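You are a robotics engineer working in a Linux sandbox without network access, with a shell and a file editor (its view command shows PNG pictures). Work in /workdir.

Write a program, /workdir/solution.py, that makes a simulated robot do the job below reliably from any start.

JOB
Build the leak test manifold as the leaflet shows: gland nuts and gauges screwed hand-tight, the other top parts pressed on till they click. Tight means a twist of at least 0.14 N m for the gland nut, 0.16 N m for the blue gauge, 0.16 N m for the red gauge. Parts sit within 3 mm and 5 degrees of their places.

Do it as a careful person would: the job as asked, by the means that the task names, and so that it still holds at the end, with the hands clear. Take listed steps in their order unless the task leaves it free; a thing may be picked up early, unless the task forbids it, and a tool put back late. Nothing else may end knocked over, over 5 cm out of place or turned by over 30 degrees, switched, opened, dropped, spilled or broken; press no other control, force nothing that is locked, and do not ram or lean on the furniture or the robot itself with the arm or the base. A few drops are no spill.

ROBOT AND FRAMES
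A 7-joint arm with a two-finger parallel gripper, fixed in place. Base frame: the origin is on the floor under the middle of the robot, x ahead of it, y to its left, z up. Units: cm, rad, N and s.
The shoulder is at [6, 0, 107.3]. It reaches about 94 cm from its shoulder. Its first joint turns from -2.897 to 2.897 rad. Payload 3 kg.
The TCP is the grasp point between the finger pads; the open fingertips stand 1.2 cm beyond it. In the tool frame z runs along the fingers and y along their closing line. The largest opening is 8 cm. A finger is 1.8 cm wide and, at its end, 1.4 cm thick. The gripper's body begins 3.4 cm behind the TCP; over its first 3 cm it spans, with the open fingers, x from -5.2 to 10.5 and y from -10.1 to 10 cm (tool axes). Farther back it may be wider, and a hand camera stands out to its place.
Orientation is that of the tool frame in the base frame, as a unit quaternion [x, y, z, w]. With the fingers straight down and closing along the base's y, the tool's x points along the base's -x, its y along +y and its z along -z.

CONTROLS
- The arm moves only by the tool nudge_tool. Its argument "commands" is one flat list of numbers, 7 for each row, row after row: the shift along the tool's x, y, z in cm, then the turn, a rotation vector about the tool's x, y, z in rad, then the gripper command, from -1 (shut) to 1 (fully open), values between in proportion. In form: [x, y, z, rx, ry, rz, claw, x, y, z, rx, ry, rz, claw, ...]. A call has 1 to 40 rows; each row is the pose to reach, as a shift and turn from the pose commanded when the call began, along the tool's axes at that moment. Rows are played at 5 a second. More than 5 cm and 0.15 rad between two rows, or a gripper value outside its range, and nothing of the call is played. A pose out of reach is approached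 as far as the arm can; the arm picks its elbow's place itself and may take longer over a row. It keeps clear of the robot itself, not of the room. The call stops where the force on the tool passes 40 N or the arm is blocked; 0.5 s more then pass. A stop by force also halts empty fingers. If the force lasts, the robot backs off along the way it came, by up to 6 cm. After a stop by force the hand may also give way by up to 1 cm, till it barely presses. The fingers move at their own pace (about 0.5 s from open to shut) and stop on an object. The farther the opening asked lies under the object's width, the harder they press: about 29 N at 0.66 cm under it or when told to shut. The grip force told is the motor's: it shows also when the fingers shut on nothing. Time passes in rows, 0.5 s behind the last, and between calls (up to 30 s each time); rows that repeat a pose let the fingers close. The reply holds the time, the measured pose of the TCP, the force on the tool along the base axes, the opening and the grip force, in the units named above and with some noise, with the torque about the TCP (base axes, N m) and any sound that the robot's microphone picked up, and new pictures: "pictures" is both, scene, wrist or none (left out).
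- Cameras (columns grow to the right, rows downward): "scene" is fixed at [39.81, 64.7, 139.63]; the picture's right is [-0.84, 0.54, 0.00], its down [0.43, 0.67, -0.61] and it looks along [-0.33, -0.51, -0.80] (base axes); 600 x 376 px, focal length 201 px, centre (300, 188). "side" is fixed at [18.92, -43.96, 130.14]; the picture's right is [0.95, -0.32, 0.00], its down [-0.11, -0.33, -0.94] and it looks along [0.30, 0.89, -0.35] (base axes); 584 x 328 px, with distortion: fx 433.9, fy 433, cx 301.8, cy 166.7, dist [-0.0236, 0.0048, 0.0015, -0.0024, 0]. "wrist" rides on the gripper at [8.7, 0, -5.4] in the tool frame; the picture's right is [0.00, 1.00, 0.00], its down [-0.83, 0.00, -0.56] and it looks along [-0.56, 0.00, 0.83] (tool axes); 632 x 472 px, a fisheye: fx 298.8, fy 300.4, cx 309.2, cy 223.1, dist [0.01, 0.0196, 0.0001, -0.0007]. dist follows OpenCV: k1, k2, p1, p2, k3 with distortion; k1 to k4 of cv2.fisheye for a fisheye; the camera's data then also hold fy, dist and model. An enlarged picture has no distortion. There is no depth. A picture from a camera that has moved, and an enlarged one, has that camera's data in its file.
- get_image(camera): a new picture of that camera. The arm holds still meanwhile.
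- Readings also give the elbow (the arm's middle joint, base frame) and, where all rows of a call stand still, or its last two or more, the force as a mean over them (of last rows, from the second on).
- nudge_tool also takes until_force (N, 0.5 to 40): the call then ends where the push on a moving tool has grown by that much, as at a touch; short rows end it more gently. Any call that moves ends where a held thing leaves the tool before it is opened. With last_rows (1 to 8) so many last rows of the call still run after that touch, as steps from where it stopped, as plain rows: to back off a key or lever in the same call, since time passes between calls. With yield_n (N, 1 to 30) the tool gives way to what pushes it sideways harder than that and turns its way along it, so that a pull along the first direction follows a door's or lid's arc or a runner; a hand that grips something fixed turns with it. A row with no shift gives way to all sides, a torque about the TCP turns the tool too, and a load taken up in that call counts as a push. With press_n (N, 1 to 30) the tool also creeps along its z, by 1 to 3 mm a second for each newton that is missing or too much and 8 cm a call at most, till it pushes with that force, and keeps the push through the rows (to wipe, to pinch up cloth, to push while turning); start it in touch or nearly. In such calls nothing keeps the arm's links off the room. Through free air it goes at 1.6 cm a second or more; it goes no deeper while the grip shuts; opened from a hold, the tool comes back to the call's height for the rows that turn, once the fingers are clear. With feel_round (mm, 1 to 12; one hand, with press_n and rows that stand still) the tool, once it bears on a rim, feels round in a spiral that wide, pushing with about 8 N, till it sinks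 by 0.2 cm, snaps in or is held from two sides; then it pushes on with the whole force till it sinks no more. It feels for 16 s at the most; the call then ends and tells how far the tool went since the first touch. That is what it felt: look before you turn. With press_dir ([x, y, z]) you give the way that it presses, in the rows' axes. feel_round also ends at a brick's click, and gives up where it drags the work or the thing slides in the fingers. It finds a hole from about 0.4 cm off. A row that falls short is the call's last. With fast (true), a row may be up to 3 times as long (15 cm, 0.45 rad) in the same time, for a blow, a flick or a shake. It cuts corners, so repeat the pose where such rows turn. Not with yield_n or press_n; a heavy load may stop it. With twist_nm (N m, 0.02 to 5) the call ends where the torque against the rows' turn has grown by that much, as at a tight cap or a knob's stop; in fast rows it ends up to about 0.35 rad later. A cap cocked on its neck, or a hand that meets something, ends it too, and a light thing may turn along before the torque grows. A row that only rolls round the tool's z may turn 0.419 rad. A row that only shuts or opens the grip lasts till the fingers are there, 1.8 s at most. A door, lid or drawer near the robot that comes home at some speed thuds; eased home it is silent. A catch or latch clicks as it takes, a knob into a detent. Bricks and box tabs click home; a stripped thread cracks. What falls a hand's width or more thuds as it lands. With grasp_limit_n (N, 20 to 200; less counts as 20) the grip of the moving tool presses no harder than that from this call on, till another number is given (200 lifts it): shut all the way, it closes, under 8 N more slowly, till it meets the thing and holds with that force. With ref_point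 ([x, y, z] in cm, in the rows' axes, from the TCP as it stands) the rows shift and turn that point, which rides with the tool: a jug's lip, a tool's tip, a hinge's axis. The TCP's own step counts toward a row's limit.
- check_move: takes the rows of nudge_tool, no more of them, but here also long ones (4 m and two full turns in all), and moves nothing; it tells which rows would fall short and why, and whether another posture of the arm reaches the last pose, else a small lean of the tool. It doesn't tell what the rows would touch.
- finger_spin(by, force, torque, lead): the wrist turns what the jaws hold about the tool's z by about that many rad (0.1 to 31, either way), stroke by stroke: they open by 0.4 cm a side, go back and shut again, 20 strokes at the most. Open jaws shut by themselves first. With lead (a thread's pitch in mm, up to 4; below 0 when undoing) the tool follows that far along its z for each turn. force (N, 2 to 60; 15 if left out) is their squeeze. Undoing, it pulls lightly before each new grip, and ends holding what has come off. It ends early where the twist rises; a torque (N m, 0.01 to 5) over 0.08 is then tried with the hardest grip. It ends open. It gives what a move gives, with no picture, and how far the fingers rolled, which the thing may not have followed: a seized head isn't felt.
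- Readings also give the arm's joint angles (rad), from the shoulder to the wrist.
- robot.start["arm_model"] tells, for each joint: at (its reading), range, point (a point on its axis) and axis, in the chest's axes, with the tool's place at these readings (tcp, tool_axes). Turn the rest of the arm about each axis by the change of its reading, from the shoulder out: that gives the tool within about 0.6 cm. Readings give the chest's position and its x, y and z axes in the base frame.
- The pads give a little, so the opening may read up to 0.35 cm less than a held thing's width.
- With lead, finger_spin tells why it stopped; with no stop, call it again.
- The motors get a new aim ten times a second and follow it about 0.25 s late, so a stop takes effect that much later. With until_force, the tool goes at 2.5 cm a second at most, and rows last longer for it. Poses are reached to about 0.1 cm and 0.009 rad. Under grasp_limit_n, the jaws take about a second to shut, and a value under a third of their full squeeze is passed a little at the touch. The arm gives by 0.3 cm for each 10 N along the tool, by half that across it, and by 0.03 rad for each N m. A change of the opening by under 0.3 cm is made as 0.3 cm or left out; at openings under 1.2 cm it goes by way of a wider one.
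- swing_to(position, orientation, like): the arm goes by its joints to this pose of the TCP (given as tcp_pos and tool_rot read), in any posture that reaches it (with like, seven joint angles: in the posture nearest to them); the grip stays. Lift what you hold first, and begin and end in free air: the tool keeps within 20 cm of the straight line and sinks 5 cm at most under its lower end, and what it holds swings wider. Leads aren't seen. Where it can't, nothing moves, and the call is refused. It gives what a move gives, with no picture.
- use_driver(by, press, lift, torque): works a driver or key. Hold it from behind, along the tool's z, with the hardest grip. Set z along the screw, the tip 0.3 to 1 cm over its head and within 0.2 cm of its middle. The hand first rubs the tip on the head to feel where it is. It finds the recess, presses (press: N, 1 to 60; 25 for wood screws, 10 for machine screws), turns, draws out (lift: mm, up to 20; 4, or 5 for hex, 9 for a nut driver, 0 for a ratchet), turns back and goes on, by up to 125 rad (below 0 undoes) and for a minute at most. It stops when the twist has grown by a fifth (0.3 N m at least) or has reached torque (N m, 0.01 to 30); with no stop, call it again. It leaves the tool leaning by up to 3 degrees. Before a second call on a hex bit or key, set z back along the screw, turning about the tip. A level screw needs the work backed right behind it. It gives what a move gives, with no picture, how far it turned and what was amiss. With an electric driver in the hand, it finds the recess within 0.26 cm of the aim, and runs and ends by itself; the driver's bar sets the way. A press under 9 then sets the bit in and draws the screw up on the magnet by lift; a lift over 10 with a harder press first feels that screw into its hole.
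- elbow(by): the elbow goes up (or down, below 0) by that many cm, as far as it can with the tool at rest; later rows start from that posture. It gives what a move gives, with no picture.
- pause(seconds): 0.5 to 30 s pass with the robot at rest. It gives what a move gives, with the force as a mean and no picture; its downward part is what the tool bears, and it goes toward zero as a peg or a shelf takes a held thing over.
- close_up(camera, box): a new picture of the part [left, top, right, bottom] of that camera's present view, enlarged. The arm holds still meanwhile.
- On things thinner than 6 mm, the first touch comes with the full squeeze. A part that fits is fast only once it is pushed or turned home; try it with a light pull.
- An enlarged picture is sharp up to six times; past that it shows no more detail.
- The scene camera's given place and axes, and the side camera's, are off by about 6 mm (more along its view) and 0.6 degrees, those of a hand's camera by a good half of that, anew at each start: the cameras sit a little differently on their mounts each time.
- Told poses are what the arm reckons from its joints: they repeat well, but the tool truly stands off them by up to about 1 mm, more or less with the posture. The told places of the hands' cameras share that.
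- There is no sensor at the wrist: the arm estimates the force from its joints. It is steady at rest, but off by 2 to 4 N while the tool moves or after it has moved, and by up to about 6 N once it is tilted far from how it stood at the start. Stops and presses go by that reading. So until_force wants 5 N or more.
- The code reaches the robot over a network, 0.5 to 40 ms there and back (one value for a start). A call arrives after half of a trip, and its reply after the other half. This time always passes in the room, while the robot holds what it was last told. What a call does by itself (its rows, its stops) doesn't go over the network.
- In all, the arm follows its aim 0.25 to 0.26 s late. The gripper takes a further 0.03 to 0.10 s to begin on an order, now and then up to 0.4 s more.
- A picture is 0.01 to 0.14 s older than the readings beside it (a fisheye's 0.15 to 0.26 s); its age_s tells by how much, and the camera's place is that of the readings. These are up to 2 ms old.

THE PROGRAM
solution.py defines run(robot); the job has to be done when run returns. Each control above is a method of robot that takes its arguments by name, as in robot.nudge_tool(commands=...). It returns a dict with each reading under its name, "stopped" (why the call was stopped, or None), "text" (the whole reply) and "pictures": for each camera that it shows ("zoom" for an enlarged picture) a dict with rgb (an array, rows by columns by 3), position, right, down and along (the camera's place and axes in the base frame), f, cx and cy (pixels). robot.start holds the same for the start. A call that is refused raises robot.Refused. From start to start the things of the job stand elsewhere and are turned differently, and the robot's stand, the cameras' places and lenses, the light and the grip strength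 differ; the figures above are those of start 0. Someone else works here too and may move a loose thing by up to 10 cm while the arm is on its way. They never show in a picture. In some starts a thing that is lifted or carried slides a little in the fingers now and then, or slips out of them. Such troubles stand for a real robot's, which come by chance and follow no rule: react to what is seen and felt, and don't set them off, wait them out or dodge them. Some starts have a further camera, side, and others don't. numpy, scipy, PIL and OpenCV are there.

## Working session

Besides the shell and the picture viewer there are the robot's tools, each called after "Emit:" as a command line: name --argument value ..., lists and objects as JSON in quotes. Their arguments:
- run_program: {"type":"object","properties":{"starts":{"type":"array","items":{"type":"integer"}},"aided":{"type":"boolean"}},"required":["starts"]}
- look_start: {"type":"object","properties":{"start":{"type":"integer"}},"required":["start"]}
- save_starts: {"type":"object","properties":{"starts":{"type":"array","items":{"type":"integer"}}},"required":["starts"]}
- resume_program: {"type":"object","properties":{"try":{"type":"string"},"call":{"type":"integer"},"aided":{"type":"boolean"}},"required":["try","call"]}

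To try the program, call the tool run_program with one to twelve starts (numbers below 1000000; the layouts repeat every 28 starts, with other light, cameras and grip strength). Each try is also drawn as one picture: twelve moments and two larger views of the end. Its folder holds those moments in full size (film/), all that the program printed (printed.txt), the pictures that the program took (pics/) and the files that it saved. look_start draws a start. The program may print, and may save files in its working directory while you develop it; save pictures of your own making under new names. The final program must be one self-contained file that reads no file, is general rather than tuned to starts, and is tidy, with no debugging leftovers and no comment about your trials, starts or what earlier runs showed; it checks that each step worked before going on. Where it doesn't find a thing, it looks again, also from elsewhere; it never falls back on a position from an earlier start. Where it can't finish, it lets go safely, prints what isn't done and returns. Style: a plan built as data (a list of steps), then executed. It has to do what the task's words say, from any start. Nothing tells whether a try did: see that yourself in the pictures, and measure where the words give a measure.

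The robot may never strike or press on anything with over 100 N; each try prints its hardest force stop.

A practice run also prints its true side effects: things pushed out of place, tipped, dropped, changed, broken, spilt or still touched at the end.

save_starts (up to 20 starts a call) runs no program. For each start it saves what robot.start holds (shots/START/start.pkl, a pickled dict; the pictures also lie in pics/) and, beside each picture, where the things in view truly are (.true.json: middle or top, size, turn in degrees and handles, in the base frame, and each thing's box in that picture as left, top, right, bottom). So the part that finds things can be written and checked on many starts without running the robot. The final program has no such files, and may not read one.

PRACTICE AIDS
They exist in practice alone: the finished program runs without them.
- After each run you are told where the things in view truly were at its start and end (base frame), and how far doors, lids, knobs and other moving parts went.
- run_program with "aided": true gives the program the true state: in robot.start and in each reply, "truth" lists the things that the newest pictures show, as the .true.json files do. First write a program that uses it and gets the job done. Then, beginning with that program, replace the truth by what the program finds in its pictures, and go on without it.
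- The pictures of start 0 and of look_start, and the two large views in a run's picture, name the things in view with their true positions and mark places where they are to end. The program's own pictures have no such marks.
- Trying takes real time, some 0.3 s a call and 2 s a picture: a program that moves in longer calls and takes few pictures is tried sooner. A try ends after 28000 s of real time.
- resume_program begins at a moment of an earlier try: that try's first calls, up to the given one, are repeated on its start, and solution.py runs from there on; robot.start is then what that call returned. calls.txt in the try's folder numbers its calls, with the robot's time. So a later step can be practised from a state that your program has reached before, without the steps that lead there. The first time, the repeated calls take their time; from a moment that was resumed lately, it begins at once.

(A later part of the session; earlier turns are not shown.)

```bash
cd /workdir && cat dev/p7_bench.py dev/p8_plan.py
```

```text
class Bench:
    """What is known of the workplace: the fixed things, the loose parts and the parts already fitted."""

    def __init__(self, manifold):
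        """At first all is taken as covered, and higher behind the manifold."""
        self.manifold, self.loose, self.fitted, self.astray = manifold, [], [], []
        self.ground = [Solid(self.at(0, 0, BENCH - 50), manifold.axes, (200, 200, 50))]
        self.fixed = [self.box(0, 0, (200, 200), BENCH + 10), self.box(0, 44, (200, 28), BENCH + 27)]

    def furnish(self, manifold, views):
        """Finds the mat, the rack, the leaflet and the bench's edge; what lies farther off is kept clear of."""
        self.manifold = manifold
        self.mat = find_slab(views, "mat", MAT_HALF, Frame(self.at(0, -6, BENCH), manifold.yaw))
        self.rack = find_slab(views, "white", RACK, Frame(self.at(26, 0), manifold.yaw))
        self.leaflet = find_leaflet(views, manifold)
        self.block, self.foot = self.box(0, 0, (13.1, 5.2), PLATE), self.box(0, 0, (15.5, 5.8), MAT + 1.0)
        self.ground.append(self.mat)
        bosses = [(at, 1.03) for at in VALVES] + [(at, 0.67) for at in NIPPLES] + [(STRAINER_PORT, 1.2)]
        self.bosses = [Solid(manifold.at([u, v, 0.0]), manifold.axes, (radius, top)) for (u, v, top), radius in bosses]
        self.bolts = [self.box(u, v, (0.6, 0.6), MAT + 1.5) for u, v, _ in rectangle(14.3, 4.7)]
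        unknown = [self.box(72, 0, (30, 60), BENCH + 14), self.box(0, 50, (100, 30), BENCH + 10),
                   self.box(74, 44, (30, 30), BENCH + 27)]
        self.fixed = [self.block, self.foot, self.rack, self.leaflet, *self.bosses, *self.bolts, *unknown]
        grid, votes = ground_grid(manifold.place, 55.0, 0.3, MAT), 0.0
        for view in views:
            pixels = view.project(grid)
            classes = colour_classes(sample(view.rgb, pixels))
            seen = view.sees(grid) & (pixels[..., 1] < FREE_ROWS)
            votes = votes + seen * (np.minimum(classes["mat"] + classes["wood"], 1.0) - 0.5)
        labels = ndimage.label(ndimage.binary_opening(ndimage.binary_closing(votes > 0, iterations=2)))[0]
        top = grid[labels == np.bincount(labels[labels > 0], minlength=1).argmax()]
        self.sides = ConvexHull(np.vstack([top, self.mat.skin(1.0)])[:, :2]).equations

    def at(self, u, v, height=MAT):
        return self.manifold.at([u, v, height - PLATE])

    def area(self, u, v, half_u, half_v):
        return self.at(u, v) + rectangle(half_u, half_v) @ self.manifold.axes.T

    def box(self, u, v, half, top):
        """A solid from just within the bench up, along the manifold's axes."""
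        height = top - BENCH + 0.1
        return Solid(self.at(u, v, top - height / 2), self.manifold.axes, (*half, height / 2))

    def inland(self, points):
        """How far the points are from the bench's edge."""
        return -(points[..., :2] @ self.sides[:, :2].T + self.sides[:, 2]).max(-1)

    def firm(self):
        """The solids of all that is fixed or fitted."""
        return self.fixed + [solid for part in self.fitted for solid in part.solids]

    def things(self, but=None):
        """The solids of all that stands on the bench."""
        return self.firm() + [solid for part in self.loose if part is not but for solid in part.solids]

    def on_plate(self, part):
        return part.centre[2] > PLATE - 0.5 and self.block.inside(part.centre) > -0.6

    def rest(self, part, ray):
        """A part moved along a ray to where it rests; the rack has holes for the gauges' stems."""
        level = MAT if self.mat.inside(part.centre) > -0.2 else BENCH
        if self.rack.inside(part.centre) > 0:
            level = MAT + (0.7 if part.kind in GAUGES and part.tilt < 0.3 else RACK[2])
        if self.foot.inside(part.centre) > 0.1:
            level = MAT + 1.0
        return part.moved(ray * (level + part.kind.rest_height(part.tilt) - part.centre[2]))

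    def perch(self, part, ray):
        """The same for a part that has fallen on the manifold: into its port, or on the plate and what it bears."""
        for goal in self.astray:
            entered = part.moved(ray * (goal.centre[2] - part.centre[2]))
            if goal.kind is part.kind and part.tilt < 0.1 and np.linalg.norm(entered.centre - goal.centre) < 0.3:
                return entered
        rises = np.arange(0.0, 6.0, 0.1)[:, None] * ray
        return part.moved(rises[np.argmax(gap_to(self.firm(), part.skin() + rises[:, None]).min(1) > -0.15)])

    def round_parts(self, view):
        """What hides the parts beside the manifold in a picture, and what may lie behind them."""
        ground = ground_under(view)
        inside, rack = self.mat.inside(ground), cover(view, [self.rack], 0.2)
        known = [self.block, self.leaflet, *self.bolts] + [solid for part in self.fitted for solid in part.solids]
        backgrounds = [("mat", inside > -1.0), ("wood", inside < 0.7)]
        backgrounds += [(name, rack) for name in ("white", "white side", "hole")]
        backgrounds += [(name, cover(view, [self.foot], 0.2)) for name in ("paint", "blue", "black", "hole")]
        return cover(view, known, 0.2) | (self.inland(ground) < 0.4), backgrounds

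    def round_strays(self, view):
        """The same for parts on the manifold."""
        inside = self.block.inside(ground_under(view, PLATE))
        holes = [Solid(self.manifold.at(port), np.eye(3), (0.65, 0.0)) for port in (VENT_PORT, *GAUGE_PORTS)]
        backgrounds = [("plate", inside > -0.1)]
        backgrounds += [(name, inside < 0.25) for name in ("mat", "wood", "paint", "blue", "steel", "steel side", "black")]
        backgrounds += [(name, cover(view, self.bosses, 0.1)) for name in ("brass", "brass side", "steel", "steel side")]
        backgrounds += [(name, cover(view, holes, 0.1)) for name in ("steel", "steel side")]
        backgrounds += [(name, cover(view, part.solids, 0.15)) for part in self.fitted for name in part.kind.materials]
        return ~cover(view, [self.box(0, 0, (14.5, 6.5), PLATE + 3.0)]), backgrounds

    def update(self, view, kinds):
        """Takes in what a picture shows of the loose parts; gives the parts found in it."""
        beside = Evidence(view, MAT, self.round_parts, self.rest)
        found, gone = beside.find_parts(kinds), [part for part in self.loose if beside.in_sight(part)]
        if self.astray:
            above = Evidence(view, PLATE, self.round_strays, self.perch)
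            for part in found:
                if part.quality > 0.3 and self.foot.inside(part.centre) < 0:
                    above.explain(part)
            strays = above.find_parts([goal.kind for goal in self.astray], True)
            strays = [part for part in strays if self.on_plate(part) and part.quality > 0.3]
            found += sorted(strays, key=lambda part: -part.quality)[:len(self.astray)]
            gone += [part for part in self.loose if self.on_plate(part) and above.in_sight(part)]
        for part in set(gone):
            part.quality *= 0.35
        kept = []
        for part in sorted(self.loose + found, key=lambda part: -part.quality):
            apart = all(np.hypot(*(part.centre - other.centre)[:2]) > 0.8 * (part.kind.radius + other.kind.radius)
                        for other in kept)
            kept += [part] * bool(apart and part.quality > 0.1)
        self.loose = kept
        return [part for part in found if part in kept]


PAD = 0.25
PLAY = 1.2
SPINS = np.array([turn(UP * k * np.pi / 12) for k in range(24)])
ROLLS = np.array([turn(UP * np.radians(half + angle)) for half in (0, 180)
                  for angle in (-60, -35, -20, -10, -5, 0, 5, 10, 20, 35, 60, 90)])
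Grip = namedtuple("Grip", "met held width opening pitch cost")
Transfer = namedtuple("Transfer", "grip position axes goals cost")


@lru_cache
def grips(kind):
    """The ways to take a kind of part across its axis; pitch 0 is from the top.

    Each has the part in the tool frame, as the fingers meet it and as they hold it.
    """
    found = []
    for pitch in np.radians(np.arange(-180, 180, 7.5)):
        axes = hand_down(0.0, pitch)
        for low, high, radius in kind.waists:
            line = UP * (np.linspace(low, high, 40)[:, None] - kind.height / 2)
            for height in np.arange(high + 0.35, low - 0.4, -0.1 if high - low < 1.3 else -0.25):
                for aside in (0.0, 0.2, 0.4, 0.55, 0.7) if abs(np.sin(pitch)) > 0.3 else (0.0,):
                    tcp = np.array([aside * np.sign(pitch), 0.0, height - kind.height / 2]) - PAD * axes[:, 2]
                    depths = 0.9 - np.abs((line - tcp) @ axes - PAD * UP).max(1)
                    length = np.mean(depths > 0) * (high - low)
                    held = Part(kind, np.zeros(3), np.eye(3)).in_tool(tcp, axes)
                    if length > 0.55 and depths.max() > 0.28 and (
                            radius > kind.radius - 0.1 or gap_to(held.solids, fingers(2 * radius + 0.3)).min() > 0.1):
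                        off_middle = abs(height - 0.65 * kind.height)
                        cost = max(1.3 - length, 0) + max(0.7 - depths.max(), 0) + 0.1 * off_middle + 0.5 * abs(pitch)
                        found.append(Grip(held, held, 2 * radius, 2 * radius + PLAY, pitch, cost))
    return found


@lru_cache
def shifting_grips(kind):
    """The same and rougher ways, which serve to shift a part: off its middle, askew and end to end."""
    found = list(grips(kind))
    for grip in grips(kind):
        if abs(grip.pitch) < 0.01:
            found += [grip._replace(met=held, held=held, cost=grip.cost + 1.0)
                      for held in (grip.held.moved([aside, 0.0, 0.0]) for aside in (-0.3, 0.3))]
        elif abs(abs(grip.pitch) - np.pi / 2) < 0.3 and abs(grip.held.centre[0]) < 0.4:
            found += [grip._replace(met=grip.held.carried(np.zeros(3), turn(skew * UP)), cost=grip.cost + 2 * abs(skew),
                                    opening=min(grip.opening + 3.5 * abs(skew), 8.0))
                      for skew in (-0.52, -0.26, 0.26, 0.52)]
        elif 0.9 < grip.pitch < 1.1 and kind is SPINDLE:
            found += [grip._replace(met=grip.held.carried(PAD * (UP - tip[:, 2]), tip), cost=grip.cost + 0.5)
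                      for tip in (turn([0.0, -0.08, 0.0]), turn([0.0, -0.16, 0.0]))]
    for depth, aside, way, skew in product((0.25, 0.4, 0.55, 0.7), (-0.4, 0.0, 0.4), (-1, 1), (-0.26, -0.13, 0, 0.13, 0.26)):
        held = Part(kind, [aside, 0.0, depth], turn([way * np.pi / 2, 0.0, 0.0]))
        found.append(Grip(held.moved(0.0, skew * UP), held, kind.height, kind.height + PLAY + 2 * abs(skew), np.pi / 2,
                          1.8 + depth + abs(aside) + 3 * abs(skew)))
    return found


class Planner:
    """Chooses poses and ways that the arm can take without touching anything."""

    def __init__(self, arm, bench):
        self.arm, self.bench = arm, bench

    def tool_poses(self, holds, parts):
        """For each hold, the poses of the tool that put its part at these places, with any spin about its axis."""
        frames = np.concatenate([self.bench.manifold.axes @ SPINS if part.tilt < 0.1
                                 else axes_along(part.axes[:, 2]) @ ROLLS for part in parts])
        centres = np.repeat([part.centre for part in parts], len(SPINS), axis=0)
        axes = frames @ np.array([held.axes.T for held in holds])[:, None]
        return centres - dot(axes, np.array([held.centre for held in holds])[:, None, None]), axes

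    def stance(self, positions, axes, opening):
        """The cost of the hand's lean; infinite where it leans too far or comes down on the ground."""
        up, lean = axes[..., 2, :], np.arccos(np.clip(-axes[..., 2, 2], -1, 1))
        tips = TIP * up[..., 2] - 0.9 * np.abs(up[..., 0]) - (opening / 2 + 1.4) * np.abs(up[..., 1]) - 0.1
        body = (np.stack([up[..., 0], -np.abs(up[..., 1]), up[..., 2]], -1) @ HAND_CORNERS.T).min(-1) - 0.3
        ground = np.where(self.bench.mat.inside(positions) > -1.5, MAT, BENCH)
        return np.where((lean < 1.15) & (positions[..., 2] + np.minimum(tips, body) > ground), 0.6 * lean ** 2, np.inf)

    def room(self, positions, axes, solids):
        """How far the hand's body and the arm keep from these solids and the ground."""
        pose, z = self.arm.posture(positions, axes), axes[:, :, 2]
        solids = solids + self.bench.ground
        links = [(positions - back * z, radius) for back, radius in ((14, 5.0), (20, 6.0), (27, 7.0))]
        links += [(pose["wrist"] + share * (pose["elbow"] - pose["wrist"]), 7.0) for share in (0, 0.2, 0.4, 0.7, 1)]
        gaps = gap_to(solids, np.array([centres for centres, _ in links]), 10.0).T - [radius for _, radius in links]
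        return np.minimum(gaps.min(1), gap_to(solids, placed(HAND_BODY, positions, axes), 2.0).min(1))

    def clear_poses(self, positions, axes, openings, solids, costs):
        """Yields cost and index of the poses that are in reach and can be come down to, roughly the best first."""
        fit = np.flatnonzero(np.isfinite(costs))
        costs = costs[fit] + self.arm.strain(positions[fit], axes[fit])
        order = np.argsort(costs)[:np.isfinite(costs).sum()]
        for first in range(0, len(order), 48):
            some, cost = fit[order[first:first + 48]], costs[order[first:first + 48]]
            wide, shut = (placed(fingers(np.broadcast_to(openings, len(axes))[some] - less), positions[some], axes[some])
                          for less in (0.0, PLAY))
            gaps = gap_to(solids, np.stack([shut, wide, wide + 1.2 * UP]), 1.5).min((0, 2))
            some, cost = some[gaps > 0.08], (cost + 1.5 * (1 - gaps / 1.5) ** 4)[gaps > 0.08]
            if len(some):
                gaps = self.room(positions[some], axes[some], solids)
                yield from sorted(zip((cost + (2.0 - gaps) ** 2 / 2)[gaps > 0.3], some[gaps > 0.3]))

    def placing(self, held, goals, opening, solids, like, slack=0.0):
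        """Cost and pose of the tool that best puts the held part at one of the goals, turned much like these axes."""
        positions, axes = (values[0] for values in self.tool_poses([held], goals))
        costs = self.stance(positions + slack * UP, axes, opening) + 0.15 * turn_size(axes, like)
        costs -= np.repeat([goal.quality for goal in goals], len(SPINS))
        for cost, k in self.clear_poses(positions + slack * UP, axes, opening, solids, costs):
            return cost, positions[k], axes[k]
        return None

    def transfer(self, part, goals, options, but=None, tries=6):
        """The best of these grips that can take the part where it is and leave it at one of the goals."""
        solids, openings = self.bench.things(but or part), np.array([[grip.opening] for grip in options])
        positions, axes = self.tool_poses([grip.met for grip in options], [part])
        costs = self.stance(positions, axes, openings) + 3 * np.abs(axes[..., 2, 1])
        if part.kind is NUT:
            closing = axes[..., 1] @ part.axes
            costs += 1.5 * np.abs(wrap(np.arctan2(closing[..., 1], closing[..., 0]), np.pi / 3))
        later = self.stance(*self.tool_poses([grip.held for grip in options], goals[:4]), openings).min(1)
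        costs += (later + [grip.cost for grip in options])[:, None]
        moves, tried = [], set()
        for cost, index in self.clear_poses(positions.reshape(-1, 3), axes.reshape(-1, 3, 3),
                                            np.repeat(openings, len(SPINS)), solids, costs.ravel()):
            k, spin = divmod(index, len(SPINS))
            if k not in tried:
                tried.add(k)
                place = self.placing(options[k].held, goals, options[k].width + PLAY, solids, axes[k, spin])
                if place:
                    moves.append(Transfer(options[k], positions[k, spin], axes[k, spin], goals,
                                          cost - later[k] + place[0]))
            if len(moves) == tries or len(tried) > 6 * tries:
                break
        return min(moves, key=lambda move: move.cost, default=None)

    def fitting(self, part, goal):
        """A transfer straight to the goal, with the part held from the top."""
        return self.transfer(part, [goal], [grip for grip in grips(part.kind) if abs(grip.pitch) < 0.01])

    def regrasping(self, part):
        """A transfer that stands the part up at a free spot, or else lays it where it can be stood up from."""
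        kind, spots = part.kind, self.free_spots(part)
        if not spots:
            return None
        standing = self.standing(kind, spots)
        move = self.transfer(part, standing, shifting_grips(kind))
        if move and move.cost < 5.0 or part.tilt < 1.0:
            return move
        turning = [grip for grip in shifting_grips(kind) if 0.55 < abs(grip.pitch) < 1.15]
        onward = [(self.transfer(goal, standing, turning, part, 1), goal) for goal in self.lying(kind, spots)]
        lying = [Part(kind, goal.centre, goal.axes, -then.cost) for then, goal in onward
                 if then and (move is None or then.cost < move.cost - 2.0)]
        return lying and self.transfer(part, lying, shifting_grips(kind)) or move

    def hemmed_in(self, part, goal, fitted):
        """Whether a part will be much harder to take once these others are fitted."""
        costs = []
        for more in (fitted, []):
            bench = copy(self.bench)
            bench.fitted = self.bench.fitted + more
            bench.loose = [other for other in bench.loose if all(other.kind is not gone.kind for gone in fitted)
                           or other is part]
            planner = Planner(self.arm, bench)
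            move = planner.fitting(part, goal) or planner.regrasping(part)
            costs.append(move.cost if move else 20.0)
            if costs[0] < 5.0:
                return False
        return costs[0] > costs[1] + 0.5

    def free_spots(self, part, count=6):
        """Roomy places on the mat where a part can be taken from straight above, each with its cost."""
        bench = self.bench
        grid = ground_grid(bench.mat.centre, 34.0, 1.0, MAT + 0.7).reshape(-1, 3)
        grid = grid[bench.mat.inside(grid) > part.kind.size + 1.0]
        room = gap_to(bench.things(but=part), grid, 9.0) - part.kind.radius
        room = np.minimum(room, bench.inland(grid) - 3.0)
        walls = gap_to([bench.block, bench.leaflet], grid + 3 * UP, 12.0)
        strain = np.min([self.arm.strain(grid + 2 * UP, hand_down(yaw)) for yaw in (0, 2, 4)], 0)
        costs = np.maximum(5.0 - room, 0) ** 2 / 4 + (12.0 - walls) / 10 + 3 * strain
        costs += 0.01 * np.linalg.norm(grid - part.centre, axis=1) + np.where(room < 1.5, np.inf, 0.0)
        spots = []
        while len(spots) < count and np.isfinite(costs.min()):
            spots.append((grid[costs.argmin()] - 0.7 * UP, costs.min()))
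            costs[np.linalg.norm(grid - spots[-1][0], axis=1) < 6.0] = np.inf
        return spots

    @staticmethod
    def standing(kind, spots):
        """Goals with a part upright at these spots, set down or let drop a little; their quality ranks them."""
        return [Part(kind, spot + UP * (kind.height / 2 + drop), np.eye(3), -cost - fine)
                for spot, cost in spots for drop, fine in ((0.0, 0.0), (0.35, 2.0), (0.7, 3.0), (1.1, 4.0))]

    @staticmethod
    def lying(kind, spots):
        """Goals with a part on its side at the best of these spots."""
        tilt = kind.tilts[np.abs(kind.tilts - np.pi / 2).argmin()]
        return [Part(kind, spot + UP * kind.rest_height(tilt), turn(yaw * UP) @ turn([0.0, tilt, 0.0]), -cost)
                for spot, cost in spots[:3] for yaw in np.arange(8) * np.pi / 4]

    def shoving(self, part):
        """Where the shut fingers start, how they are turned and how they go to push a part to a roomier place."""
        bench, firm, skin = self.bench, self.bench.firm(), part.skin()
        shifts = [length * heading(k * np.pi / 12) for length in (3.0, 5.0, 8.0) for k in range(24)]
        shifts.sort(key=lambda shift: 0.2 * np.linalg.norm(shift) - gap_to(bench.things(part), part.centre + shift, 6.0))
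        for shift in shifts:
            steps = np.linspace(0.1, 1.0, 10)[:, None] * shift
            snag = min(gap_to(firm, skin).min(), 0.0) - gap_to(firm, skin + steps[:, None]).min()
            if snag > 0.15 or bench.inland(part.centre + shift) < 5.0:
                continue
            way = unit(shift)
            axes = np.array([turn(lean * heading(side)) @ hand_down(np.arctan2(way[1], way[0]) + k * np.pi / 4)
                             for lean in (0.0, 0.3, 0.6) for side in np.arange(8) * np.pi / 4 for k in range(8)])
            tips = placed(fingers(0.0), np.zeros((len(axes), 3)), axes)
            lift = max(skin[:, 2].min(), MAT) + 0.2 - tips[..., 2].min(1)
            back = (tips @ way).max(1, where=tips[..., 2] + lift[:, None] < skin[:, 2].max() + 0.5, initial=0.0)
            starts = part.centre - way * (back + ((part.centre - skin) @ way).max() + 0.4)[:, None]
            starts[:, 2] = lift
            for _, k in self.clear_poses(starts, axes, 0.0, bench.things(), self.stance(starts, axes, 0.0)):
                way_on = starts[k] + steps, np.tile(axes[k], (len(steps), 1, 1))
                if (gap_to(firm, placed(fingers(0.0), *way_on)).min() > 0.1 and self.room(*way_on, firm).min() > 0.3
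                        and np.isfinite(self.arm.strain(*way_on)).all()):
                    return starts[k], axes[k], shift
        return None

    def route(self, start, goal, load):
        """The poses to go through from start to goal: up, across and down, as low as is clear for the load's points."""
        solids = self.bench.things()
        if np.hypot(*(goal[0] - start[0])[:2]) > 3.0:
            solids.append(self.bench.box(0, 0, (200, 200), PLATE))
        lowest = min(start[0][2], goal[0][2])
        for height in lowest + np.array([0.0, 1.5, 3.0, 4.5, 6.0, 8.0, 10.0, 13.0, 17.0, 22.0, 28.0]):
            first, last = ((np.r_[p[:2], max(p[2], height)], r) for p, r in (start, goal))
            positions, axes = (np.array(values) for values in zip(*self.arm.path(first, last, 1.0)))
            pose = self.arm.posture(positions, axes)
            if (pose["stretch"].min() > 0.5 and pose["span"].min() > 20
                    and pose["bend"].max() < 2.4 and pose["forward"].min() > -0.3
                    and gap_to(solids + self.bench.ground, placed(load, positions, axes), 1.0).min() > 0.9
                    and self.room(positions, axes, solids).min() > 1.2):
                return [first, last, goal]
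        return None

    def hubs(self):
        """Easy poses high over the mat, to pass through where there is no direct way."""
        places = [self.bench.at(u, -12, height) for height in (BENCH + 18, BENCH + 28) for u in (0, -15, 15)]
        return [(place, hand_down(np.arctan2(*(place - self.arm.shoulder)[1::-1]) + 0.8)) for place in places]

    def vantage(self, points, distances, slant, yaws=np.arange(24) * np.pi / 12, but=None, shun=()):
        """The best pose for the hand's camera to see these points, from about this far off the vertical."""
        arm, middle, solids = self.arm, points.mean(0), self.bench.things()
        ways = [(0.0, 0.0)] + [(tilt, k * np.pi / 4) for tilt in (0.15, 0.3, 0.45, 0.6) for k in range(8)]
        eyes = np.array([middle + far * (np.cos(tilt) * UP + np.sin(tilt) * heading(side))
                         for far in distances for tilt, side in ways])
        costs = np.array([abs(far - distances[0]) / 8 + 4 * abs(tilt - slant) for far in distances for tilt, _ in ways])
        if but is not None:
            targets = but.skin()[::4]
            rays = targets + np.linspace(0, 0.6, 25)[:, None, None, None] * (eyes[:, None] - targets)
            costs += 12 * (gap_to(self.bench.things(but), rays, 0.5).min(0) < 0.3).mean(1)
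        for eye in shun:
            costs += 3 * (angle_between(eyes - middle, eye - middle) < 0.4)
        turns = np.array([hand_down(yaw, lean) for yaw in yaws for lean in (-0.2, 0.0, 0.2, 0.4, 0.6)])
        positions = (eyes[:, None] - turns @ arm.camera_at).reshape(-1, 3)
        axes = np.tile(turns, (len(eyes), 1, 1))
        seen = ((points - eyes[:, None])[:, None] @ (turns @ arm.camera_axes)).reshape(len(axes), -1, 3)
        across, down = (np.arctan2(seen[..., k], seen[..., 2]) for k in (0, 1))
        outside = np.max([np.abs(across) - 0.85, down - 0.17, -0.62 - down, 0 * down], (0, 2))
        costs = np.repeat(costs, len(turns)) + 15 * outside + 0.3 * np.abs(across.mean(1))
        costs += arm.strain(positions, axes) + 0.3 * turn_size(axes, arm.axes) + 0.5 * np.abs(axes[:, 2, 0])
        order = np.argsort(costs)[:np.isfinite(costs).sum()]
        for first in range(0, len(order), 100):
            some = order[first:first + 100]
            tips = gap_to(solids + self.bench.ground, placed(fingers(8.0)[::3], positions[some], axes[some])).min(1)
            clear = some[np.minimum(tips, self.room(positions[some], axes[some], solids)) > 1.9]
            if len(clear):
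                return positions[clear[0]], axes[clear[0]]
        return None
```

```bash
cd /workdir && cat dev/dbg.py dev/sh.py dev/t18.py dev/t38.py dev/ed.py; ls dev runs
```

```text
import pickle, time, traceback, os
RESUME = None
LOG = open('log.txt', 'w'); T0 = time.time(); SHOTS = []; TRUTH = [None]; CALLS = [0]; CKPT = {}
np.set_printoptions(precision=2, suppress=True, linewidth=220)
def log(*a): print(*a, file=LOG, flush=True)
STD = {'stopped','text','clock','tcp_pos','tool_rot','ft_force','ft_torque','width','grip_force','joint angles','elbow','chest position','chest axes','pictures','truth',"joints allow a turn about the tool's z of",'mean force','stops so far'}
class Spy:
    def __init__(self, robot): self.r = robot; self.start = robot.start; self.Refused = robot.Refused
    def __getattr__(self, name):
        def call(**k):
            try: s = getattr(self.r, name)(**k)
            except self.Refused as e: log('REFUSED', name, e); raise
            CALLS[0] += 1
            if s.get('truth') is not None: TRUTH[0] = s['truth']
            if 'tcp_pos' in s and name != 'get_image':
                o = {x: v for x, v in k.items() if x != 'commands'}
                ex = {x[:14]: v for x, v in s.items() if x not in STD and 'stopped' not in x}
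                if o or s['stopped'] or ex: log('     #%d' % CALLS[0], name[:5], *('%s=%s' % (x[:7], v) for x, v in o.items()), s['tcp_pos'], 'F', s['ft_force'], 'w', s['width'], (s['stopped'] or '').replace('stopped in row', 'row').replace('the force on the tool changed by as much as was asked', 'TOUCH').split('; the commanded')[0][:110], ex or '')
            return s
        return call
def nearest(kind, centre):
    c = [t for t in TRUTH[0] or [] if t['name'] == kind.name]
    return min(c, key=lambda t: np.linalg.norm(t['centre'] - centre), default=None)
def hook(cls, name, before=None, after=None):
    f = getattr(cls, name)
    def g(self, *a, **k):
        if before: before(self, *a, **k)
        r = f(self, *a, **k)
        if after: after(self, r, *a, **k)
        return r
    setattr(cls, name, g)
def where(j, p): return '%s z%.2f tilt %d q%.2f' % (j.bench.manifold.local(p.centre)[:2].round(1), p.centre[2], np.degrees(p.tilt), p.quality)
def err(p):
    t = nearest(p.kind, p.centre)
    return t and 'err %s tilt %s' % (p.centre - t['centre'], t['tilt']) or ''
def a_inspect(j, r, guess, *a, **k): log('  inspect', guess.kind.name, r and where(j, r), 'moved %.1f' % np.linalg.norm(r.centre - guess.centre) if r else 'at ' + where(j, guess), r and err(r))
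def b_pick(j, part, m): log('  pick pitch %d lean %d cost %.1f w %.2f' % (np.degrees(m.grip.pitch), np.degrees(angle_between(m.axes[:, 2], -UP)), m.cost, m.grip.width), 'held', m.grip.held.centre, 'rough' * (m.grip.met is not m.grip.held))
def a_hold(j, r, *a, **k):
    if j.held is None: return
    p = j.held.carried(j.arm.position, j.arm.axes); t = nearest(p.kind, p.centre)
    log('  hold', j.held.centre, 'tilt %.0f' % np.degrees(p.tilt), t and 'true %s tilt %s' % ((t['centre'] - j.arm.position) @ j.arm.axes, t['tilt']))
def a_zoom(arm, v, *a, **k):
    SHOTS.append(dict(pic=v.picture, mount=arm.mount, truth=TRUTH[0], tcp=(arm.position, arm.axes), width=arm.state['width'], call=CALLS[0], step=STEP[0], by=[f.name for f in traceback.extract_stack()[-9:-2] if f.name != 'g']))
    j = JOB[0]
    if j.held is not None: SHOTS[-1]['held'] = (j.held.kind.name, j.held.centre, j.held.axes)
    ok, b = cv2.imencode('.jpg', v.rgb, [cv2.IMWRITE_JPEG_QUALITY, 98, cv2.IMWRITE_JPEG_SAMPLING_FACTOR, cv2.IMWRITE_JPEG_SAMPLING_FACTOR_444]); SHOTS[-1]['pic'] = dict(v.picture, rgb=b, lens=dict(v.picture['lens'], rgb=np.zeros((1, 1, 3), np.uint8)))
JOB = [None]; STEP = [-1]
def plain(o):
    if isinstance(o, Kind): return ('Kind', o.name)
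    if isinstance(o, (Part, Solid, Frame)): return (type(o).__name__, {k: plain(v) for k, v in o.__dict__.items() if k != 'solids'})
    return [plain(x) for x in o] if isinstance(o, list) else o
def rich(o):
    if isinstance(o, tuple) and isinstance(o[0], str):
        if o[0] == 'Kind': return next(k for k in KINDS if k.name == o[1])
        x = object.__new__(globals()[o[0]]); x.__dict__.update({k: rich(v) for k, v in o[1].items()}); return x
    return [rich(x) for x in o] if isinstance(o, list) else o
def b_step(j, s):
    STEP[0] = PLAN.index(s)
    log('== %d %s call %d clock %s real %d' % (STEP[0], s.kind.name, CALLS[0], j.arm.state['clock'], time.time() - T0))
    CKPT[STEP[0]] = pickle.dumps(dict(call=CALLS[0], mount=j.arm.mount, opening=j.arm.opening, state={k: v for k, v in j.arm.state.items() if k != 'pictures'}, bench={k: plain(v) for k, v in j.bench.__dict__.items()}))
hook(Job, '__init__', after=lambda j, r, *a: JOB.__setitem__(0, j))
hook(Job, 'inspect', after=a_inspect); hook(Job, 'pick', b_pick); hook(Arm, 'zoom', after=a_zoom); hook(Job, 'pick', after=lambda j, r, *a: a_hold(j, None)); hook(Job, 'let_go', lambda j: a_hold(j, None))
hook(Job, 'get_bearings', after=lambda j, r: log('bearings', j.arm.mount.round(3), j.bench.manifold.place, round(j.bench.manifold.yaw, 3), len(j.bench.loose), [(p.kind.name, where(j, p)) for p in j.bench.loose if p.quality < .3], 'shoulder', j.bench.manifold.local(j.arm.shoulder)))
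hook(Job, 'carry_out', b_step)
hook(Setback, '__init__', lambda e, *a: log('  !!', *a))
for n in ('scan', 'set_down', 'insert', 'screw', 'press', 'recover'): hook(Job, n, lambda j, *a, n=n, **k: log('  ' + n))
_run = run
def run(robot):
    global PLAN
    spy = Spy(robot); start = robot.start
    try:
        if RESUME is None: _run(spy)
        else:
            d = pickle.load(open('/workdir/runs/%s/shots.pkl' % RESUME[0], 'rb')); c = pickle.loads(d['ckpt'][RESUME[1]])
            spy.start = start = d['start']; j = Job(spy); CALLS[0] = c['call']
            j.arm.mount, j.arm.opening, j.arm.state = c['mount'], c['opening'], c['state']
            j.bench = object.__new__(Bench); j.bench.__dict__.update({k: rich(v) for k, v in c['bench'].items()}); j.planner = Planner(j.arm, j.bench)
            for step in PLAN[RESUME[1]:RESUME[2]]: j.carry_out(step)
    except Exception: log(traceback.format_exc()); raise
    finally:
        log('end real %d' % (time.time() - T0)); b = JOB[0].bench
        pickle.dump(dict(shots=SHOTS, manifold=(b.manifold.place, b.manifold.yaw), ckpt=CKPT, start=dict(start)), open('shots.pkl', 'wb'))
import sys; sys.path.insert(0,'/workdir/dev')
import pickle, cv2, numpy as np
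from lib import *
from m import montage, draw
np.set_printoptions(precision=2, suppress=True, linewidth=200)
def shots(run):
    d=pickle.load(open(f'/workdir/runs/{run}/shots.pkl','rb'))
    return d
def view_of(s):
    p=dict(s['pic']); p['rgb']=cv2.imdecode(p['rgb'],1); p['lens']=dict(p['lens'],rgb=np.zeros((472,632,3),np.uint8)); return View(p,s['mount'])
def plain_rich():
    src=open('/workdir/dev/dbg.py').read(); a=src.index('def rich'); b=src.index('def b_step'); g=dict(globals()); exec(src[a:b],g); return g['rich']
rich=plain_rich()
def bench_of(d,k):
    c=pickle.loads(d['ckpt'][k]); b=object.__new__(Bench); b.__dict__.update({k:rich(v) for k,v in c['bench'].items()}); return b,c
def arm_from(d,c=None):
    class R: start=d['start']
    a=Arm(R)
    if c: a.mount,a.opening,a.state=c['mount'],c['opening'],c['state']
    return a
from lib import *
from m import *
import sys,time
from multiprocessing import Pool
cv2.setNumThreads(1)
C=pickle.load(open('calib.pkl','rb'))
def lens(a,d,k):
    full=[v for v in d['views'][:k] if v['tag']=='full'][-1]
    return full['pic']
def one(s):
    d=load(s); m,p,yaw=C[s]; t0=time.time(); b=Bench(Frame(p,yaw)); b.furnish(b.manifold,[View(v['pic'],m) for v in d['views'] if v['tag']=='full']); a=arm_of(s)
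    for k,v in enumerate(d['views']):
        if v['tag']!='tile': continue
        V=View(dict(v['pic'],lens=lens(a,d,k)),m); b.update(V,KINDS)
    msg=[];used=[];err=[]
    for t_ in d['things']:
        c=[q for q in b.loose if np.linalg.norm((q.centre-t_['centre'])[:2])<1.3]
        if not c or c[0].kind.name!=t_['name'] or abs(np.degrees(c[0].tilt)-t_['tilt'])>20:
            msg.append('%s/%d->%s'%(t_['name'].split()[1],t_['tilt'],'%s/%d q%d'%(c[0].kind.name.split()[1],np.degrees(c[0].tilt),100*c[0].quality) if c else None))
        used+=c
    print(s,'%.0fs'%(time.time()-t0),len(b.loose),'mat',b.manifold.local(b.mat.centre)[:2].round(1),'rack',b.manifold.local(b.rack.centre)[:2].round(1),msg,'extra',['%s%d'%(q.kind.name.split()[1][:4],100*q.quality) for q in b.loose if q not in used],flush=True)
    return s,b
if __name__=='__main__':
    pickle.dump({s:(b,[q.kind.name for q in b.loose]) for s,b in Pool(2).imap(one,list(dataset()))},open('benches.pkl','wb'))
from sh import *
def stat(v,F,st):
    t=tones(v.shade-12); ring=lambda rs,h:np.median(sample(t,v.project(F.at(np.vstack([circle([*st.port[:2],h],r)[:,0] for r in rs])))),0)
    a,b,c=ring((.42,.47,.52),-.6),ring((1.6,1.9,2.2),0),ring((st.kind.radius+.19,),st.mouth)
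    return np.r_[a[1]-a[0]-b[1]+b[0],a[2],a[1]-a[0]]
R={}
for s in (1,2,3,4,5,6):
    d=shots(f'024_start{s}'); F=Frame(*d['manifold'])
    for x in d['shots']:
        if x.get('tag') and x['step'] in (0,1,2,9): R.setdefault((x['tag'],x['step']==9),[]).append(stat(view_of(x),F,PLAN[x['step']]))
for s in (5,7,8,10,11,18):
    d=shots(f'025_start{s}'); F=Frame(*d['manifold'])
    for x in d['shots']:
        if x.get('tag')=='close' and x['step'] in (0,1,2,9) and x['mode']=='port':
            v=view_of(x); st=PLAN[x['step']]; c=F.at(st.port); t=min((t for t in x['truth'] if t['name']==st.kind.name),key=lambda t:np.linalg.norm(t['centre']-c))
            if angle_between(v.origin-c,UP)<.15: print(s,st.kind.name,F.local(np.array(t['centre']))-[*st.port[:2],0],t['tilt'],stat(v,F,st))
for k,v in R.items(): print(k); print(np.sort(np.array(v),0).T)
def sub(path, old, new, count=1):
    path = '/workdir/dev/' + path
    s = open(path).read(); assert old in s, (path, old); open(path, 'w').write(s.replace(old, new, count))
def between(path, first, last, new):
    path = '/workdir/dev/' + path
    s = open(path).read(); a = s.index(first); b = s.index(last, a) if last else len(s); open(path, 'w').write(s[:a] + new + s[b:])
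dev:
base.py
benches.pkl
build.sh
c1.py
calib.pkl
coarse.pkl
colours.pkl
dbg.py
e1.py
e2.py
e3.py
e4.py
e5.py
e6.py
ed.py
fixtures.pkl
found.pkl
g1.py
g2.py
g3.py
hand.py
lib.py
m.py
p0_geometry.py
p1_arm.py
p2_find.py
p3_room.py
p4_fit.py
p5_parts.py
p6_see.py
p7_bench.py
p8_plan.py
p9_job.py
sh.py
t1.py
t10.py
t11.py
t12.py
t13.py
t14.py
t15.py
t16.py
t17.py
t18.py
t19.py
t2.py
t20.py
t21.py
t22.py
t23.py
t24.py
t25.py
t26.py
t3.py
t30.py
t31.py
t32.py
t33.py
t34.py
t35.py
t36.py
t37.py
t38.py
t4.py
t5.py
t6.py
t7.py
t8.py
t9.py
x.py

runs:
002_start1
004_start0
005_start0
006_start0
007_start0
008_start0
009_start0
010_start0
011_start0
012_start0
013_start0
014_start0
015_start0
016_start1
016_start10
016_start11
016_start12
016_start2
016_start3
016_start4
016_start5
016_start6
016_start7
016_start8
016_start9
017_start14
017_start17
017_start18
017_start20
017_start22
017_start26
017_start9
018_start0
019_start0
020_start0
021_start0
022_start0
022_start1
023_start1
024_start1
024_start2
024_start3
024_start4
024_start5
024_start6
025_start10
025_start11
025_start18
025_start5
025_start7
025_start8
```

```bash
cd /workdir && (cd dev && timeout 560 python3 t18.py 2>&1 | tail -30)
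```

```text
0 15s 19 mat [-0.  -6.5] rack [24.4 -2.7] [] extra ['hand87', 'hand85', 'hand81']
1 15s 19 mat [ 0.  -6.5] rack [24.5 -2.4] [] extra ['hand84', 'hand84', 'hand84']
2 12s 19 mat [ 0.  -6.5] rack [24.5 -2.4] [] extra ['hand91', 'hand85', 'hand83']
4 19s 19 mat [-0.1 -6.4] rack [24.5 -2.5] [] extra ['hand86', 'hand82']
5 16s 19 mat [-0.  -6.6] rack [24.4 -2.6] [] extra ['hand90', 'hand89']
6 14s 19 mat [-0.1 -6.5] rack [24.4 -2.5] [] extra ['hand92', 'hand85', 'hand80']
7 16s 18 mat [-0.1 -6.4] rack [24.5 -2.5] ['seat/0->seat/89 q48', 'seat/0->seat/90 q50', 'gauge/0->None'] extra ['hand94', 'hand85', 'hand84']
8 17s 19 mat [-0.1 -6.4] rack [24.5 -2.5] ['spindle/98->seat/90 q31'] extra ['hand87', 'hand82']
9 15s 19 mat [-0.1 -6.5] rack [24.4 -2.5] [] extra ['hand91', 'hand88', 'hand86']
11 14s 20 mat [ 0.1 -6.4] rack [24.5 -2.4] [] extra ['hand92', 'hand85', 'hand82', 'stra16']
14 11s 19 mat [ 0.  -6.5] rack [24.5 -2.5] [] extra ['hand90', 'hand87']
12 21s 19 mat [-0.1 -6.5] rack [24.4 -2.5] [] extra ['hand91', 'hand88', 'hand85']
18 14s 19 mat [ 0.  -6.5] rack [24.5 -2.5] ['seat/17->seat/89 q49'] extra ['hand87', 'hand83', 'hand71']
17 19s 19 mat [ 0.1 -6.5] rack [24.1 -3. ] ['strainer/0->strainer/179 q65'] extra ['hand85', 'hand84', 'hand83']
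20 12s 18 mat [ 0.  -6.5] rack [24.5 -2.4] ['spindle/0->seat/89 q42', 'nut/7->None'] extra ['hand88', 'hand82', 'hand74']
22 12s 19 mat [ 0.1 -6.4] rack [24.6 -2.4] [] extra ['hand93', 'hand92', 'hand91']
26 13s 19 mat [ 0.1 -6.5] rack [24.5 -2.5] [] extra ['hand93', 'hand90', 'hand86']
```

```bash
cd /workdir && head -c 9000 runs/024_start3/log.txt; echo ......; grep -n -A14 "slipped" runs/024_start2/log.txt | cut -c1-220 | head -60
```

```text
     #20 elbow by=10 [12.99, 50.99, 105.27] F [-3.2, 0.6, -0.1] w 8.0  {'out of reach, ': 'row 1'}
bearings [ 0.34 -0.11 -0.05 -0.    0.    0.01] [15.9  54.04 88.6 ] 5.495 19 [] shoulder [ 31.31 -45.12  18.69]
== 0 valve seat call 23 clock 44.6 real 72
  inspect valve seat [ -4.1 -10.3] z84.80 tilt 0 q0.72 moved 0.0 err [ 0.03 -0.02 -0.  ] tilt 0
  pick pitch 0 lean 0 cost 1.9 w 1.40 held [0.  0.  1.1] 
     #28 nudge until_f=10.0 [5.75, 49.67, 85.91] F [-2.1, 0.6, -0.8] w 2.64  
     #29 nudge grasp_l=40 [5.75, 49.66, 85.91] F [-2.2, 0.4, -0.7] w 1.3  
  hold [0.   0.   1.11] tilt 0 seen [ 0.04 -0.04  1.11] q0.00 true [0.01 0.07 1.11] tilt 0
  insert
  hold [0.   0.   1.11] tilt 0 seen [ 0.01 -0.05  1.1 ] q0.00 true [0.02 0.01 1.09] tilt 0
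     #35 nudge until_f=10.0 [7.5, 58.44, 91.57] F [0.3, 0.0, 0.8] w 1.3  
     #39 nudge until_f=7.0 [7.54, 58.43, 90.65] F [-0.3, 0.3, -1.1] w 1.3  
== 1 valve seat call 45 clock 73.3 real 93
  inspect valve seat [-12.5 -10.3] z84.80 tilt 0 q0.68 moved 0.2 err [-0.05  0.    0.  ] tilt 0
  pick pitch 0 lean 0 cost 1.9 w 1.40 held [0.  0.  1.1] 
     #49 nudge until_f=10.0 [-0.22, 55.62, 85.95] F [-1.4, 0.3, -0.3] w 2.51  
     #52 nudge grasp_l=40 [-0.26, 55.6, 85.88] F [0.2, -0.3, 0.0] w 1.27  
  hold [-0.01  0.    1.08] tilt 0 seen [ 0.07 -0.04  1.08] q0.00 true [0.02 0.11 1.08] tilt 0
  insert
  hold [-0.01  0.    1.08] tilt 0 seen [ 0.06 -0.05  1.08] q0.00 true [-0.04  0.07  1.03] tilt 0
     #58 nudge until_f=10.0 [13.9, 52.09, 91.41] F [-0.3, 0.1, 0.6] w 1.27  
     #59 nudge until_f=7.0 [13.88, 52.08, 90.66] F [0.1, -0.4, -2.3] w 1.27  
== 2 valve seat call 65 clock 96.6 real 111
  inspect valve seat [-28.3   1.4] z84.80 tilt 0 q0.71 moved 0.1 err [ 0.06 -0.1   0.  ] tilt 0
  pick pitch 0 lean 0 cost 1.9 w 1.40 held [0.  0.  1.1] 
     #69 nudge until_f=10.0 [-3.06, 75.11, 85.92] F [-1.3, -2.8, 0.6] w 2.48  
     #70 nudge grasp_l=40 [-3.06, 75.11, 85.92] F [-1.2, -2.8, 0.6] w 1.27  
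  hold [-0.01  0.    1.12] tilt 0 seen [ 0.05 -0.05  1.12] q0.00 true [-0.01  0.1   1.12] tilt 0
  insert
  hold [-0.01  0.    1.12] tilt 0 seen [ 0.08 -0.07  1.12] q0.00 true [ 0.01 -0.01  1.14] tilt 0
     #77 nudge until_f=10.0 [20.27, 45.69, 91.43] F [0.3, -0.2, -0.4] w 1.27  
     #81 nudge until_f=7.0 [20.27, 45.7, 90.72] F [-1.2, -1.2, 0.7] w 1.27  
== 3 valve spindle call 87 clock 125.9 real 133
  make_room
  made room
  inspect valve spindle [18.2 -1.1] z85.90 tilt 0 q0.52 moved 0.1 err [0.04 0.01 0.  ] tilt 0
  pick pitch 0 lean 0 cost 0.3 w 0.78 held [0.   0.   1.45] 
     #91 nudge until_f=10.0 [27.97, 40.26, 87.38] F [-1.6, 0.3, -0.5] w 1.98  
     #95 nudge grasp_l=40 [27.96, 40.24, 87.36] F [0.5, 0.3, -0.9] w 0.71  
  hold [-0.07  0.    1.46] tilt 0 seen [ 0.03 -0.07  1.45] q0.00 true [-0.08 -0.    1.46] tilt 0
  insert
     #98 nudge [27.95, 40.28, 93.87] F [-0.6, 1.3, -2.1] w 0.0 row 3: the held thing left the tool 
  !! the valve spindle slipped out
  recover
  make_room
  made room
  inspect valve spindle [18.3 -1.2] z85.90 tilt 0 q0.47 moved 0.7 err [ 0.08 -0.04  0.  ] tilt 0
  pick pitch 0 lean 0 cost 0.3 w 0.78 held [0.   0.   1.45] 
     #103 nudge until_f=10.0 [27.91, 40.23, 87.32] F [-0.7, 0.5, -2.0] w 2.01  
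     #107 nudge grasp_l=40 [27.96, 40.31, 87.37] F [-0.5, 0.0, -0.3] w 0.71  
  hold [0.05 0.   1.47] tilt 1 seen [ 0.13 -0.04  1.46] q0.00 true [ 0.03 -0.03  1.47] tilt 1
  insert
  hold [0.05 0.   1.47] tilt 1 seen [ 0.1  -0.04  1.47] q0.00 true [-0.04 -0.06  1.46] tilt 1
     #113 nudge until_f=10.0 [7.57, 58.49, 92.94] F [-0.1, -1.7, -1.6] w 0.71  
     #117 nudge until_f=7.0 [7.53, 58.51, 92.43] F [-0.4, -1.0, 0.6] w 0.71 row 6: TOUCH 
     #118 nudge press_n=8 feel_ro=3.5 [7.48, 58.59, 91.08] F [-1.0, -0.1, -0.2] w 0.71 row 3: it sank and bears again, or is held from two sides {'the tool went ': [-0.07, 0.12, -0.08]}
     #119 nudge until_f=7.0 [7.48, 58.61, 91.06] F [-0.2, 0.0, 0.9] w 0.71 row 4: TOUCH 
== 4 valve spindle call 125 clock 185.0 real 186
  inspect valve spindle [  2.  -13.7] z85.90 tilt 0 q0.45 moved 0.1 err [-0.04 -0.07  0.  ] tilt 0
  pick pitch 0 lean 0 cost 0.3 w 0.78 held [0.   0.   1.45] 
     #129 nudge until_f=10.0 [7.61, 42.96, 87.38] F [-1.2, 1.2, -0.8] w 1.92  
     #133 nudge grasp_l=40 [7.56, 42.98, 87.33] F [0.0, -0.3, -1.6] w 0.71  
  hold [0.   0.   1.43] tilt 0 seen [ 0.14 -0.06  1.42] q0.00 true [0.05 0.03 1.43] tilt 1
  insert
  hold [0.   0.   1.43] tilt 0 seen [ 0.11 -0.05  1.42] q0.00 true [0.06 0.04 1.41] tilt 0
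     #139 nudge until_f=10.0 [13.89, 52.07, 92.87] F [-1.8, 0.7, 1.6] w 0.71  
     #140 nudge until_f=7.0 [13.91, 52.06, 91.09] F [-1.0, 0.6, 3.5] w 0.71 row 15: TOUCH 
== 5 valve spindle call 146 clock 213.0 real 211
  inspect valve spindle [1.8 9.1] z85.90 tilt 0 q0.35 moved 0.0 err [-0.01 -0.06  0.  ] tilt 0
  pick pitch 0 lean 0 cost 0.4 w 0.78 held [0.   0.   1.45] 
     #150 nudge until_f=10.0 [23.6, 59.09, 87.3] F [-1.0, 0.1, 0.0] w 1.92  
     #154 nudge grasp_l=40 [23.62, 59.07, 87.39] F [-1.4, -0.1, -2.2] w 0.71  
  hold [-0.05  0.    1.49] tilt 0 seen [ 0.07 -0.01  1.48] q0.00 true [-0.1   0.08  1.49] tilt 0
  insert
  hold [-0.05  0.    1.49] tilt 0 seen [ 0.07 -0.04  1.48] q0.00 true [-0.1   0.02  1.43] tilt 0
     #160 nudge until_f=10.0 [20.22, 45.64, 92.89] F [1.2, 0.5, 0.4] w 0.71  
     #163 nudge until_f=7.0 [20.28, 45.69, 91.18] F [-2.3, 0.0, 1.5] w 0.71 row 15: TOUCH 
== 6 gland nut call 169 clock 242.8 real 237
  inspect gland nut [-9.5  8.3] z84.88 tilt 0 q0.67 moved 0.1 err [ 0.06 -0.02 -0.02] tilt 0
  pick pitch 0 lean 0 cost 2.0 w 2.90 held [0.   0.   1.05] 
     #173 elbow by=10 [15.09, 66.57, 89.3] F [-0.5, -0.7, 1.0] w 4.09  {'out of reach, ': 'row 1'}
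     #174 nudge until_f=10.0 [15.02, 66.6, 86.02] F [0.0, -0.1, 0.8] w 4.09  
     #176 nudge grasp_l=40 [15.08, 66.59, 85.93] F [-0.1, -1.0, -1.1] w 2.57  
  hold [0.04 0.   1.05] tilt 0 seen [0.04 0.   1.05] q0.00 true [-0.09  0.06  1.03] tilt 0
  insert
  hold [-0.06  0.    1.05] tilt 0 seen [-0.06 -0.03  1.06] q0.00 true [-0.07  0.07  1.04] tilt 0
     #182 nudge until_f=10.0 [7.51, 58.4, 93.53] F [-1.7, 1.3, 1.4] w 2.57  
     #183 nudge until_f=7.0 [7.53, 58.39, 90.79] F [-1.0, -0.9, -0.6] w 2.57 row 21: TOUCH 
  screw
     #188 finge by=25 lead=1.5 torque=0.25 [7.56, 58.42, 90.63] F [-1.3, -0.7, -0.2] w 4.06  {'fingers rolled': 8.779, 'strokes': 6}
     #189 finge by=25 lead=1.5 torque=0.25 [7.6, 58.47, 90.52] F [-2.1, 1.0, -0.2] w 3.97 the twist at the wrist rose to the torque asked for {'fingers rolled': 9.966, 'strokes': 8}
== 7 gland nut call 194 clock 408.2 real 385
  inspect gland nut [ -3.8 -14.2] z84.88 tilt 0 q0.70 moved 0.1 err [ 0.04 -0.01 -0.02] tilt 0
  pick pitch 0 lean 0 cost 0.7 w 2.90 held [0.  0.  0.8] 
     #199 nudge until_f=10.0 [3.18, 46.63, 85.74] F [0.1, 0.8, -1.3] w 3.97  
     #203 nudge grasp_l=40 [3.05, 46.62, 85.74] F [-1.8, 2.9, -1.5] w 2.57  
  hold [0.03 0.   0.86] tilt 0 seen [ 0.03 -0.06  0.87] q0.00 true [-0.09 -0.    0.84] tilt 0
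  insert
  hold [-0.08  0.    0.86] tilt 0 seen [-0.08 -0.04  0.93] q0.00 true [-0.03  0.01  0.86] tilt 0
     #209 nudge until_f=10.0 [13.89, 51.99, 93.35] F [1.2, -1.9, -0.8] w 2.57  
     #210 nudge until_f=7.0 [13.89, 51.99, 90.64] F [-1.0, 1.1, -1.1] w 2.57 row 20: TOUCH 
  screw
     #215 finge by=25 lead=1.5 torque=0.25 [13.96, 52.08, 90.59] F [-0.3, -0.1, -2.3] w 4.06  {'fingers rolled': 12.566, 'strokes': 6}
     #216 finge by=25 lead=1.5 torque=0.25 [13.95, 52.09, 90.53] F [-1.8, 1.2, -1.7] w 4.06 the twist at the wrist rose to the torque asked for {'fingers rolled': 5.829, 'strokes': 5}
== 8 gland nut call 221 clock 551.3 real 511
     #223 elbow by=10 [-13.96, 65.24, 94.8] F [-0.9, -0.1, -2.8] w 4.06  {'out of reach, ': 'row 1'}
  inspect gland nut [-29.1 -12.1] z84.89 tilt 0 q0.64 moved 0.1 err [ 0.05  0.04 -0.01] tilt 0
  pick pitch 0 lean 0 cost 0.8 w 2.90 held [0.  0.  0.8] 
     #227 nudge until_f=10.0 [-13.29, 66.11, 85.7] F [-1.8, -0.4, -0.7] w 4.06  
     #231 nudge grasp_l=40 [-13.19, 66.11, 85.68] F [-2.4, -2.0, -0.9] w 2.54  
  hold [-0.05  0.    0.79] tilt 0 seen [-0.05 -0.06  0.79] q0.00 true [-0.07  0.05  0.78] tilt 1
  insert
  hold [-0.12  0.    0.79] tilt 0 seen [-0.12 -0.08  0.8 ] q0.00 true [-0.12  0.02  0.74] tilt 1
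     #237 nudge until_f=10.0 [20.25, 45.61, 93.36] F [-3.1, 0.2, -2.1] w 2.54  
     #241 nudge until_f=7.0 [20.21, 45.57, 90.53] F [-1.3, -0.8, -0.1] w 2.54 row 20: TOUCH 
  screw
     #244 finge by=25 lead=1.5 torque=0.25 [20.32, 45.7, 90.49] F [-0.6, 0.7, -2.2] w 4.06  {'fingers rolled': 17.104, 'strokes': 6}
     #245 finge by=25 lead=1.5 torque=0.25 [20.28, 45.73, 90.42] F [-3.7, 1.1, -0.6] w 4.09 the twist at the wrist rose to the torque asked for {'fingers rolled': 1.518, 'strokes': 3}
== 9 gauze strainer call 250 clock 675.1 real 626
  inspect gauze strainer [-22.  -16.4] z85.30 tilt 1 q0.71 moved 0.0 err [ 0.05 -0.09  0.  ] tilt 0
  pick pitch 0 lean 0 cost 0.9 w 1.80 held [0.   0.   1.45] 
     #254 nudge until_f=10.0 [-11.27, ......
44:  !! the valve spindle slipped out
45-  recover
46-  make_room
47-  made room
48-  inspect valve spindle [-21.5 -11.6] z85.90 tilt 0 q0.52 moved 0.7 err [-0.01  0.06  0.  ] tilt 0
49-  pick pitch 0 lean 0 cost 0.3 w 0.78 held [0.   0.   1.45] 
50-     #110 nudge until_f=10.0 [32.97, 63.59, 87.39] F [0.6, 0.5, 3.1] w 2.0  
51-     #112 nudge grasp_l=40 [33.0, 63.54, 87.36] F [-0.2, 0.0, 1.0] w 0.71  
52-  hold [0.01 0.   1.46] tilt 0 seen [0.09 0.04 1.45] q0.00 true [-0.02 -0.03  1.46] tilt 1
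53-  insert
54-  hold [0.01 0.   1.46] tilt 0 seen [0.02 0.03 1.45] q0.00 true [-0.   -0.02  1.45] tilt 1
55-     #118 nudge until_f=10.0 [41.7, 51.05, 92.95] F [0.9, 1.1, 2.1] w 0.71  
56-     #120 nudge until_f=7.0 [41.74, 51.02, 91.13] F [0.5, -0.7, 3.3] w 0.71 row 16: TOUCH 
57-== 4 valve spindle call 126 clock 174.0 real 171
58-  inspect valve spindle [-25.9 -17.7] z85.90 tilt 0 q0.49 moved 0.1 err [-0.16  0.02  0.  ] tilt 0
```

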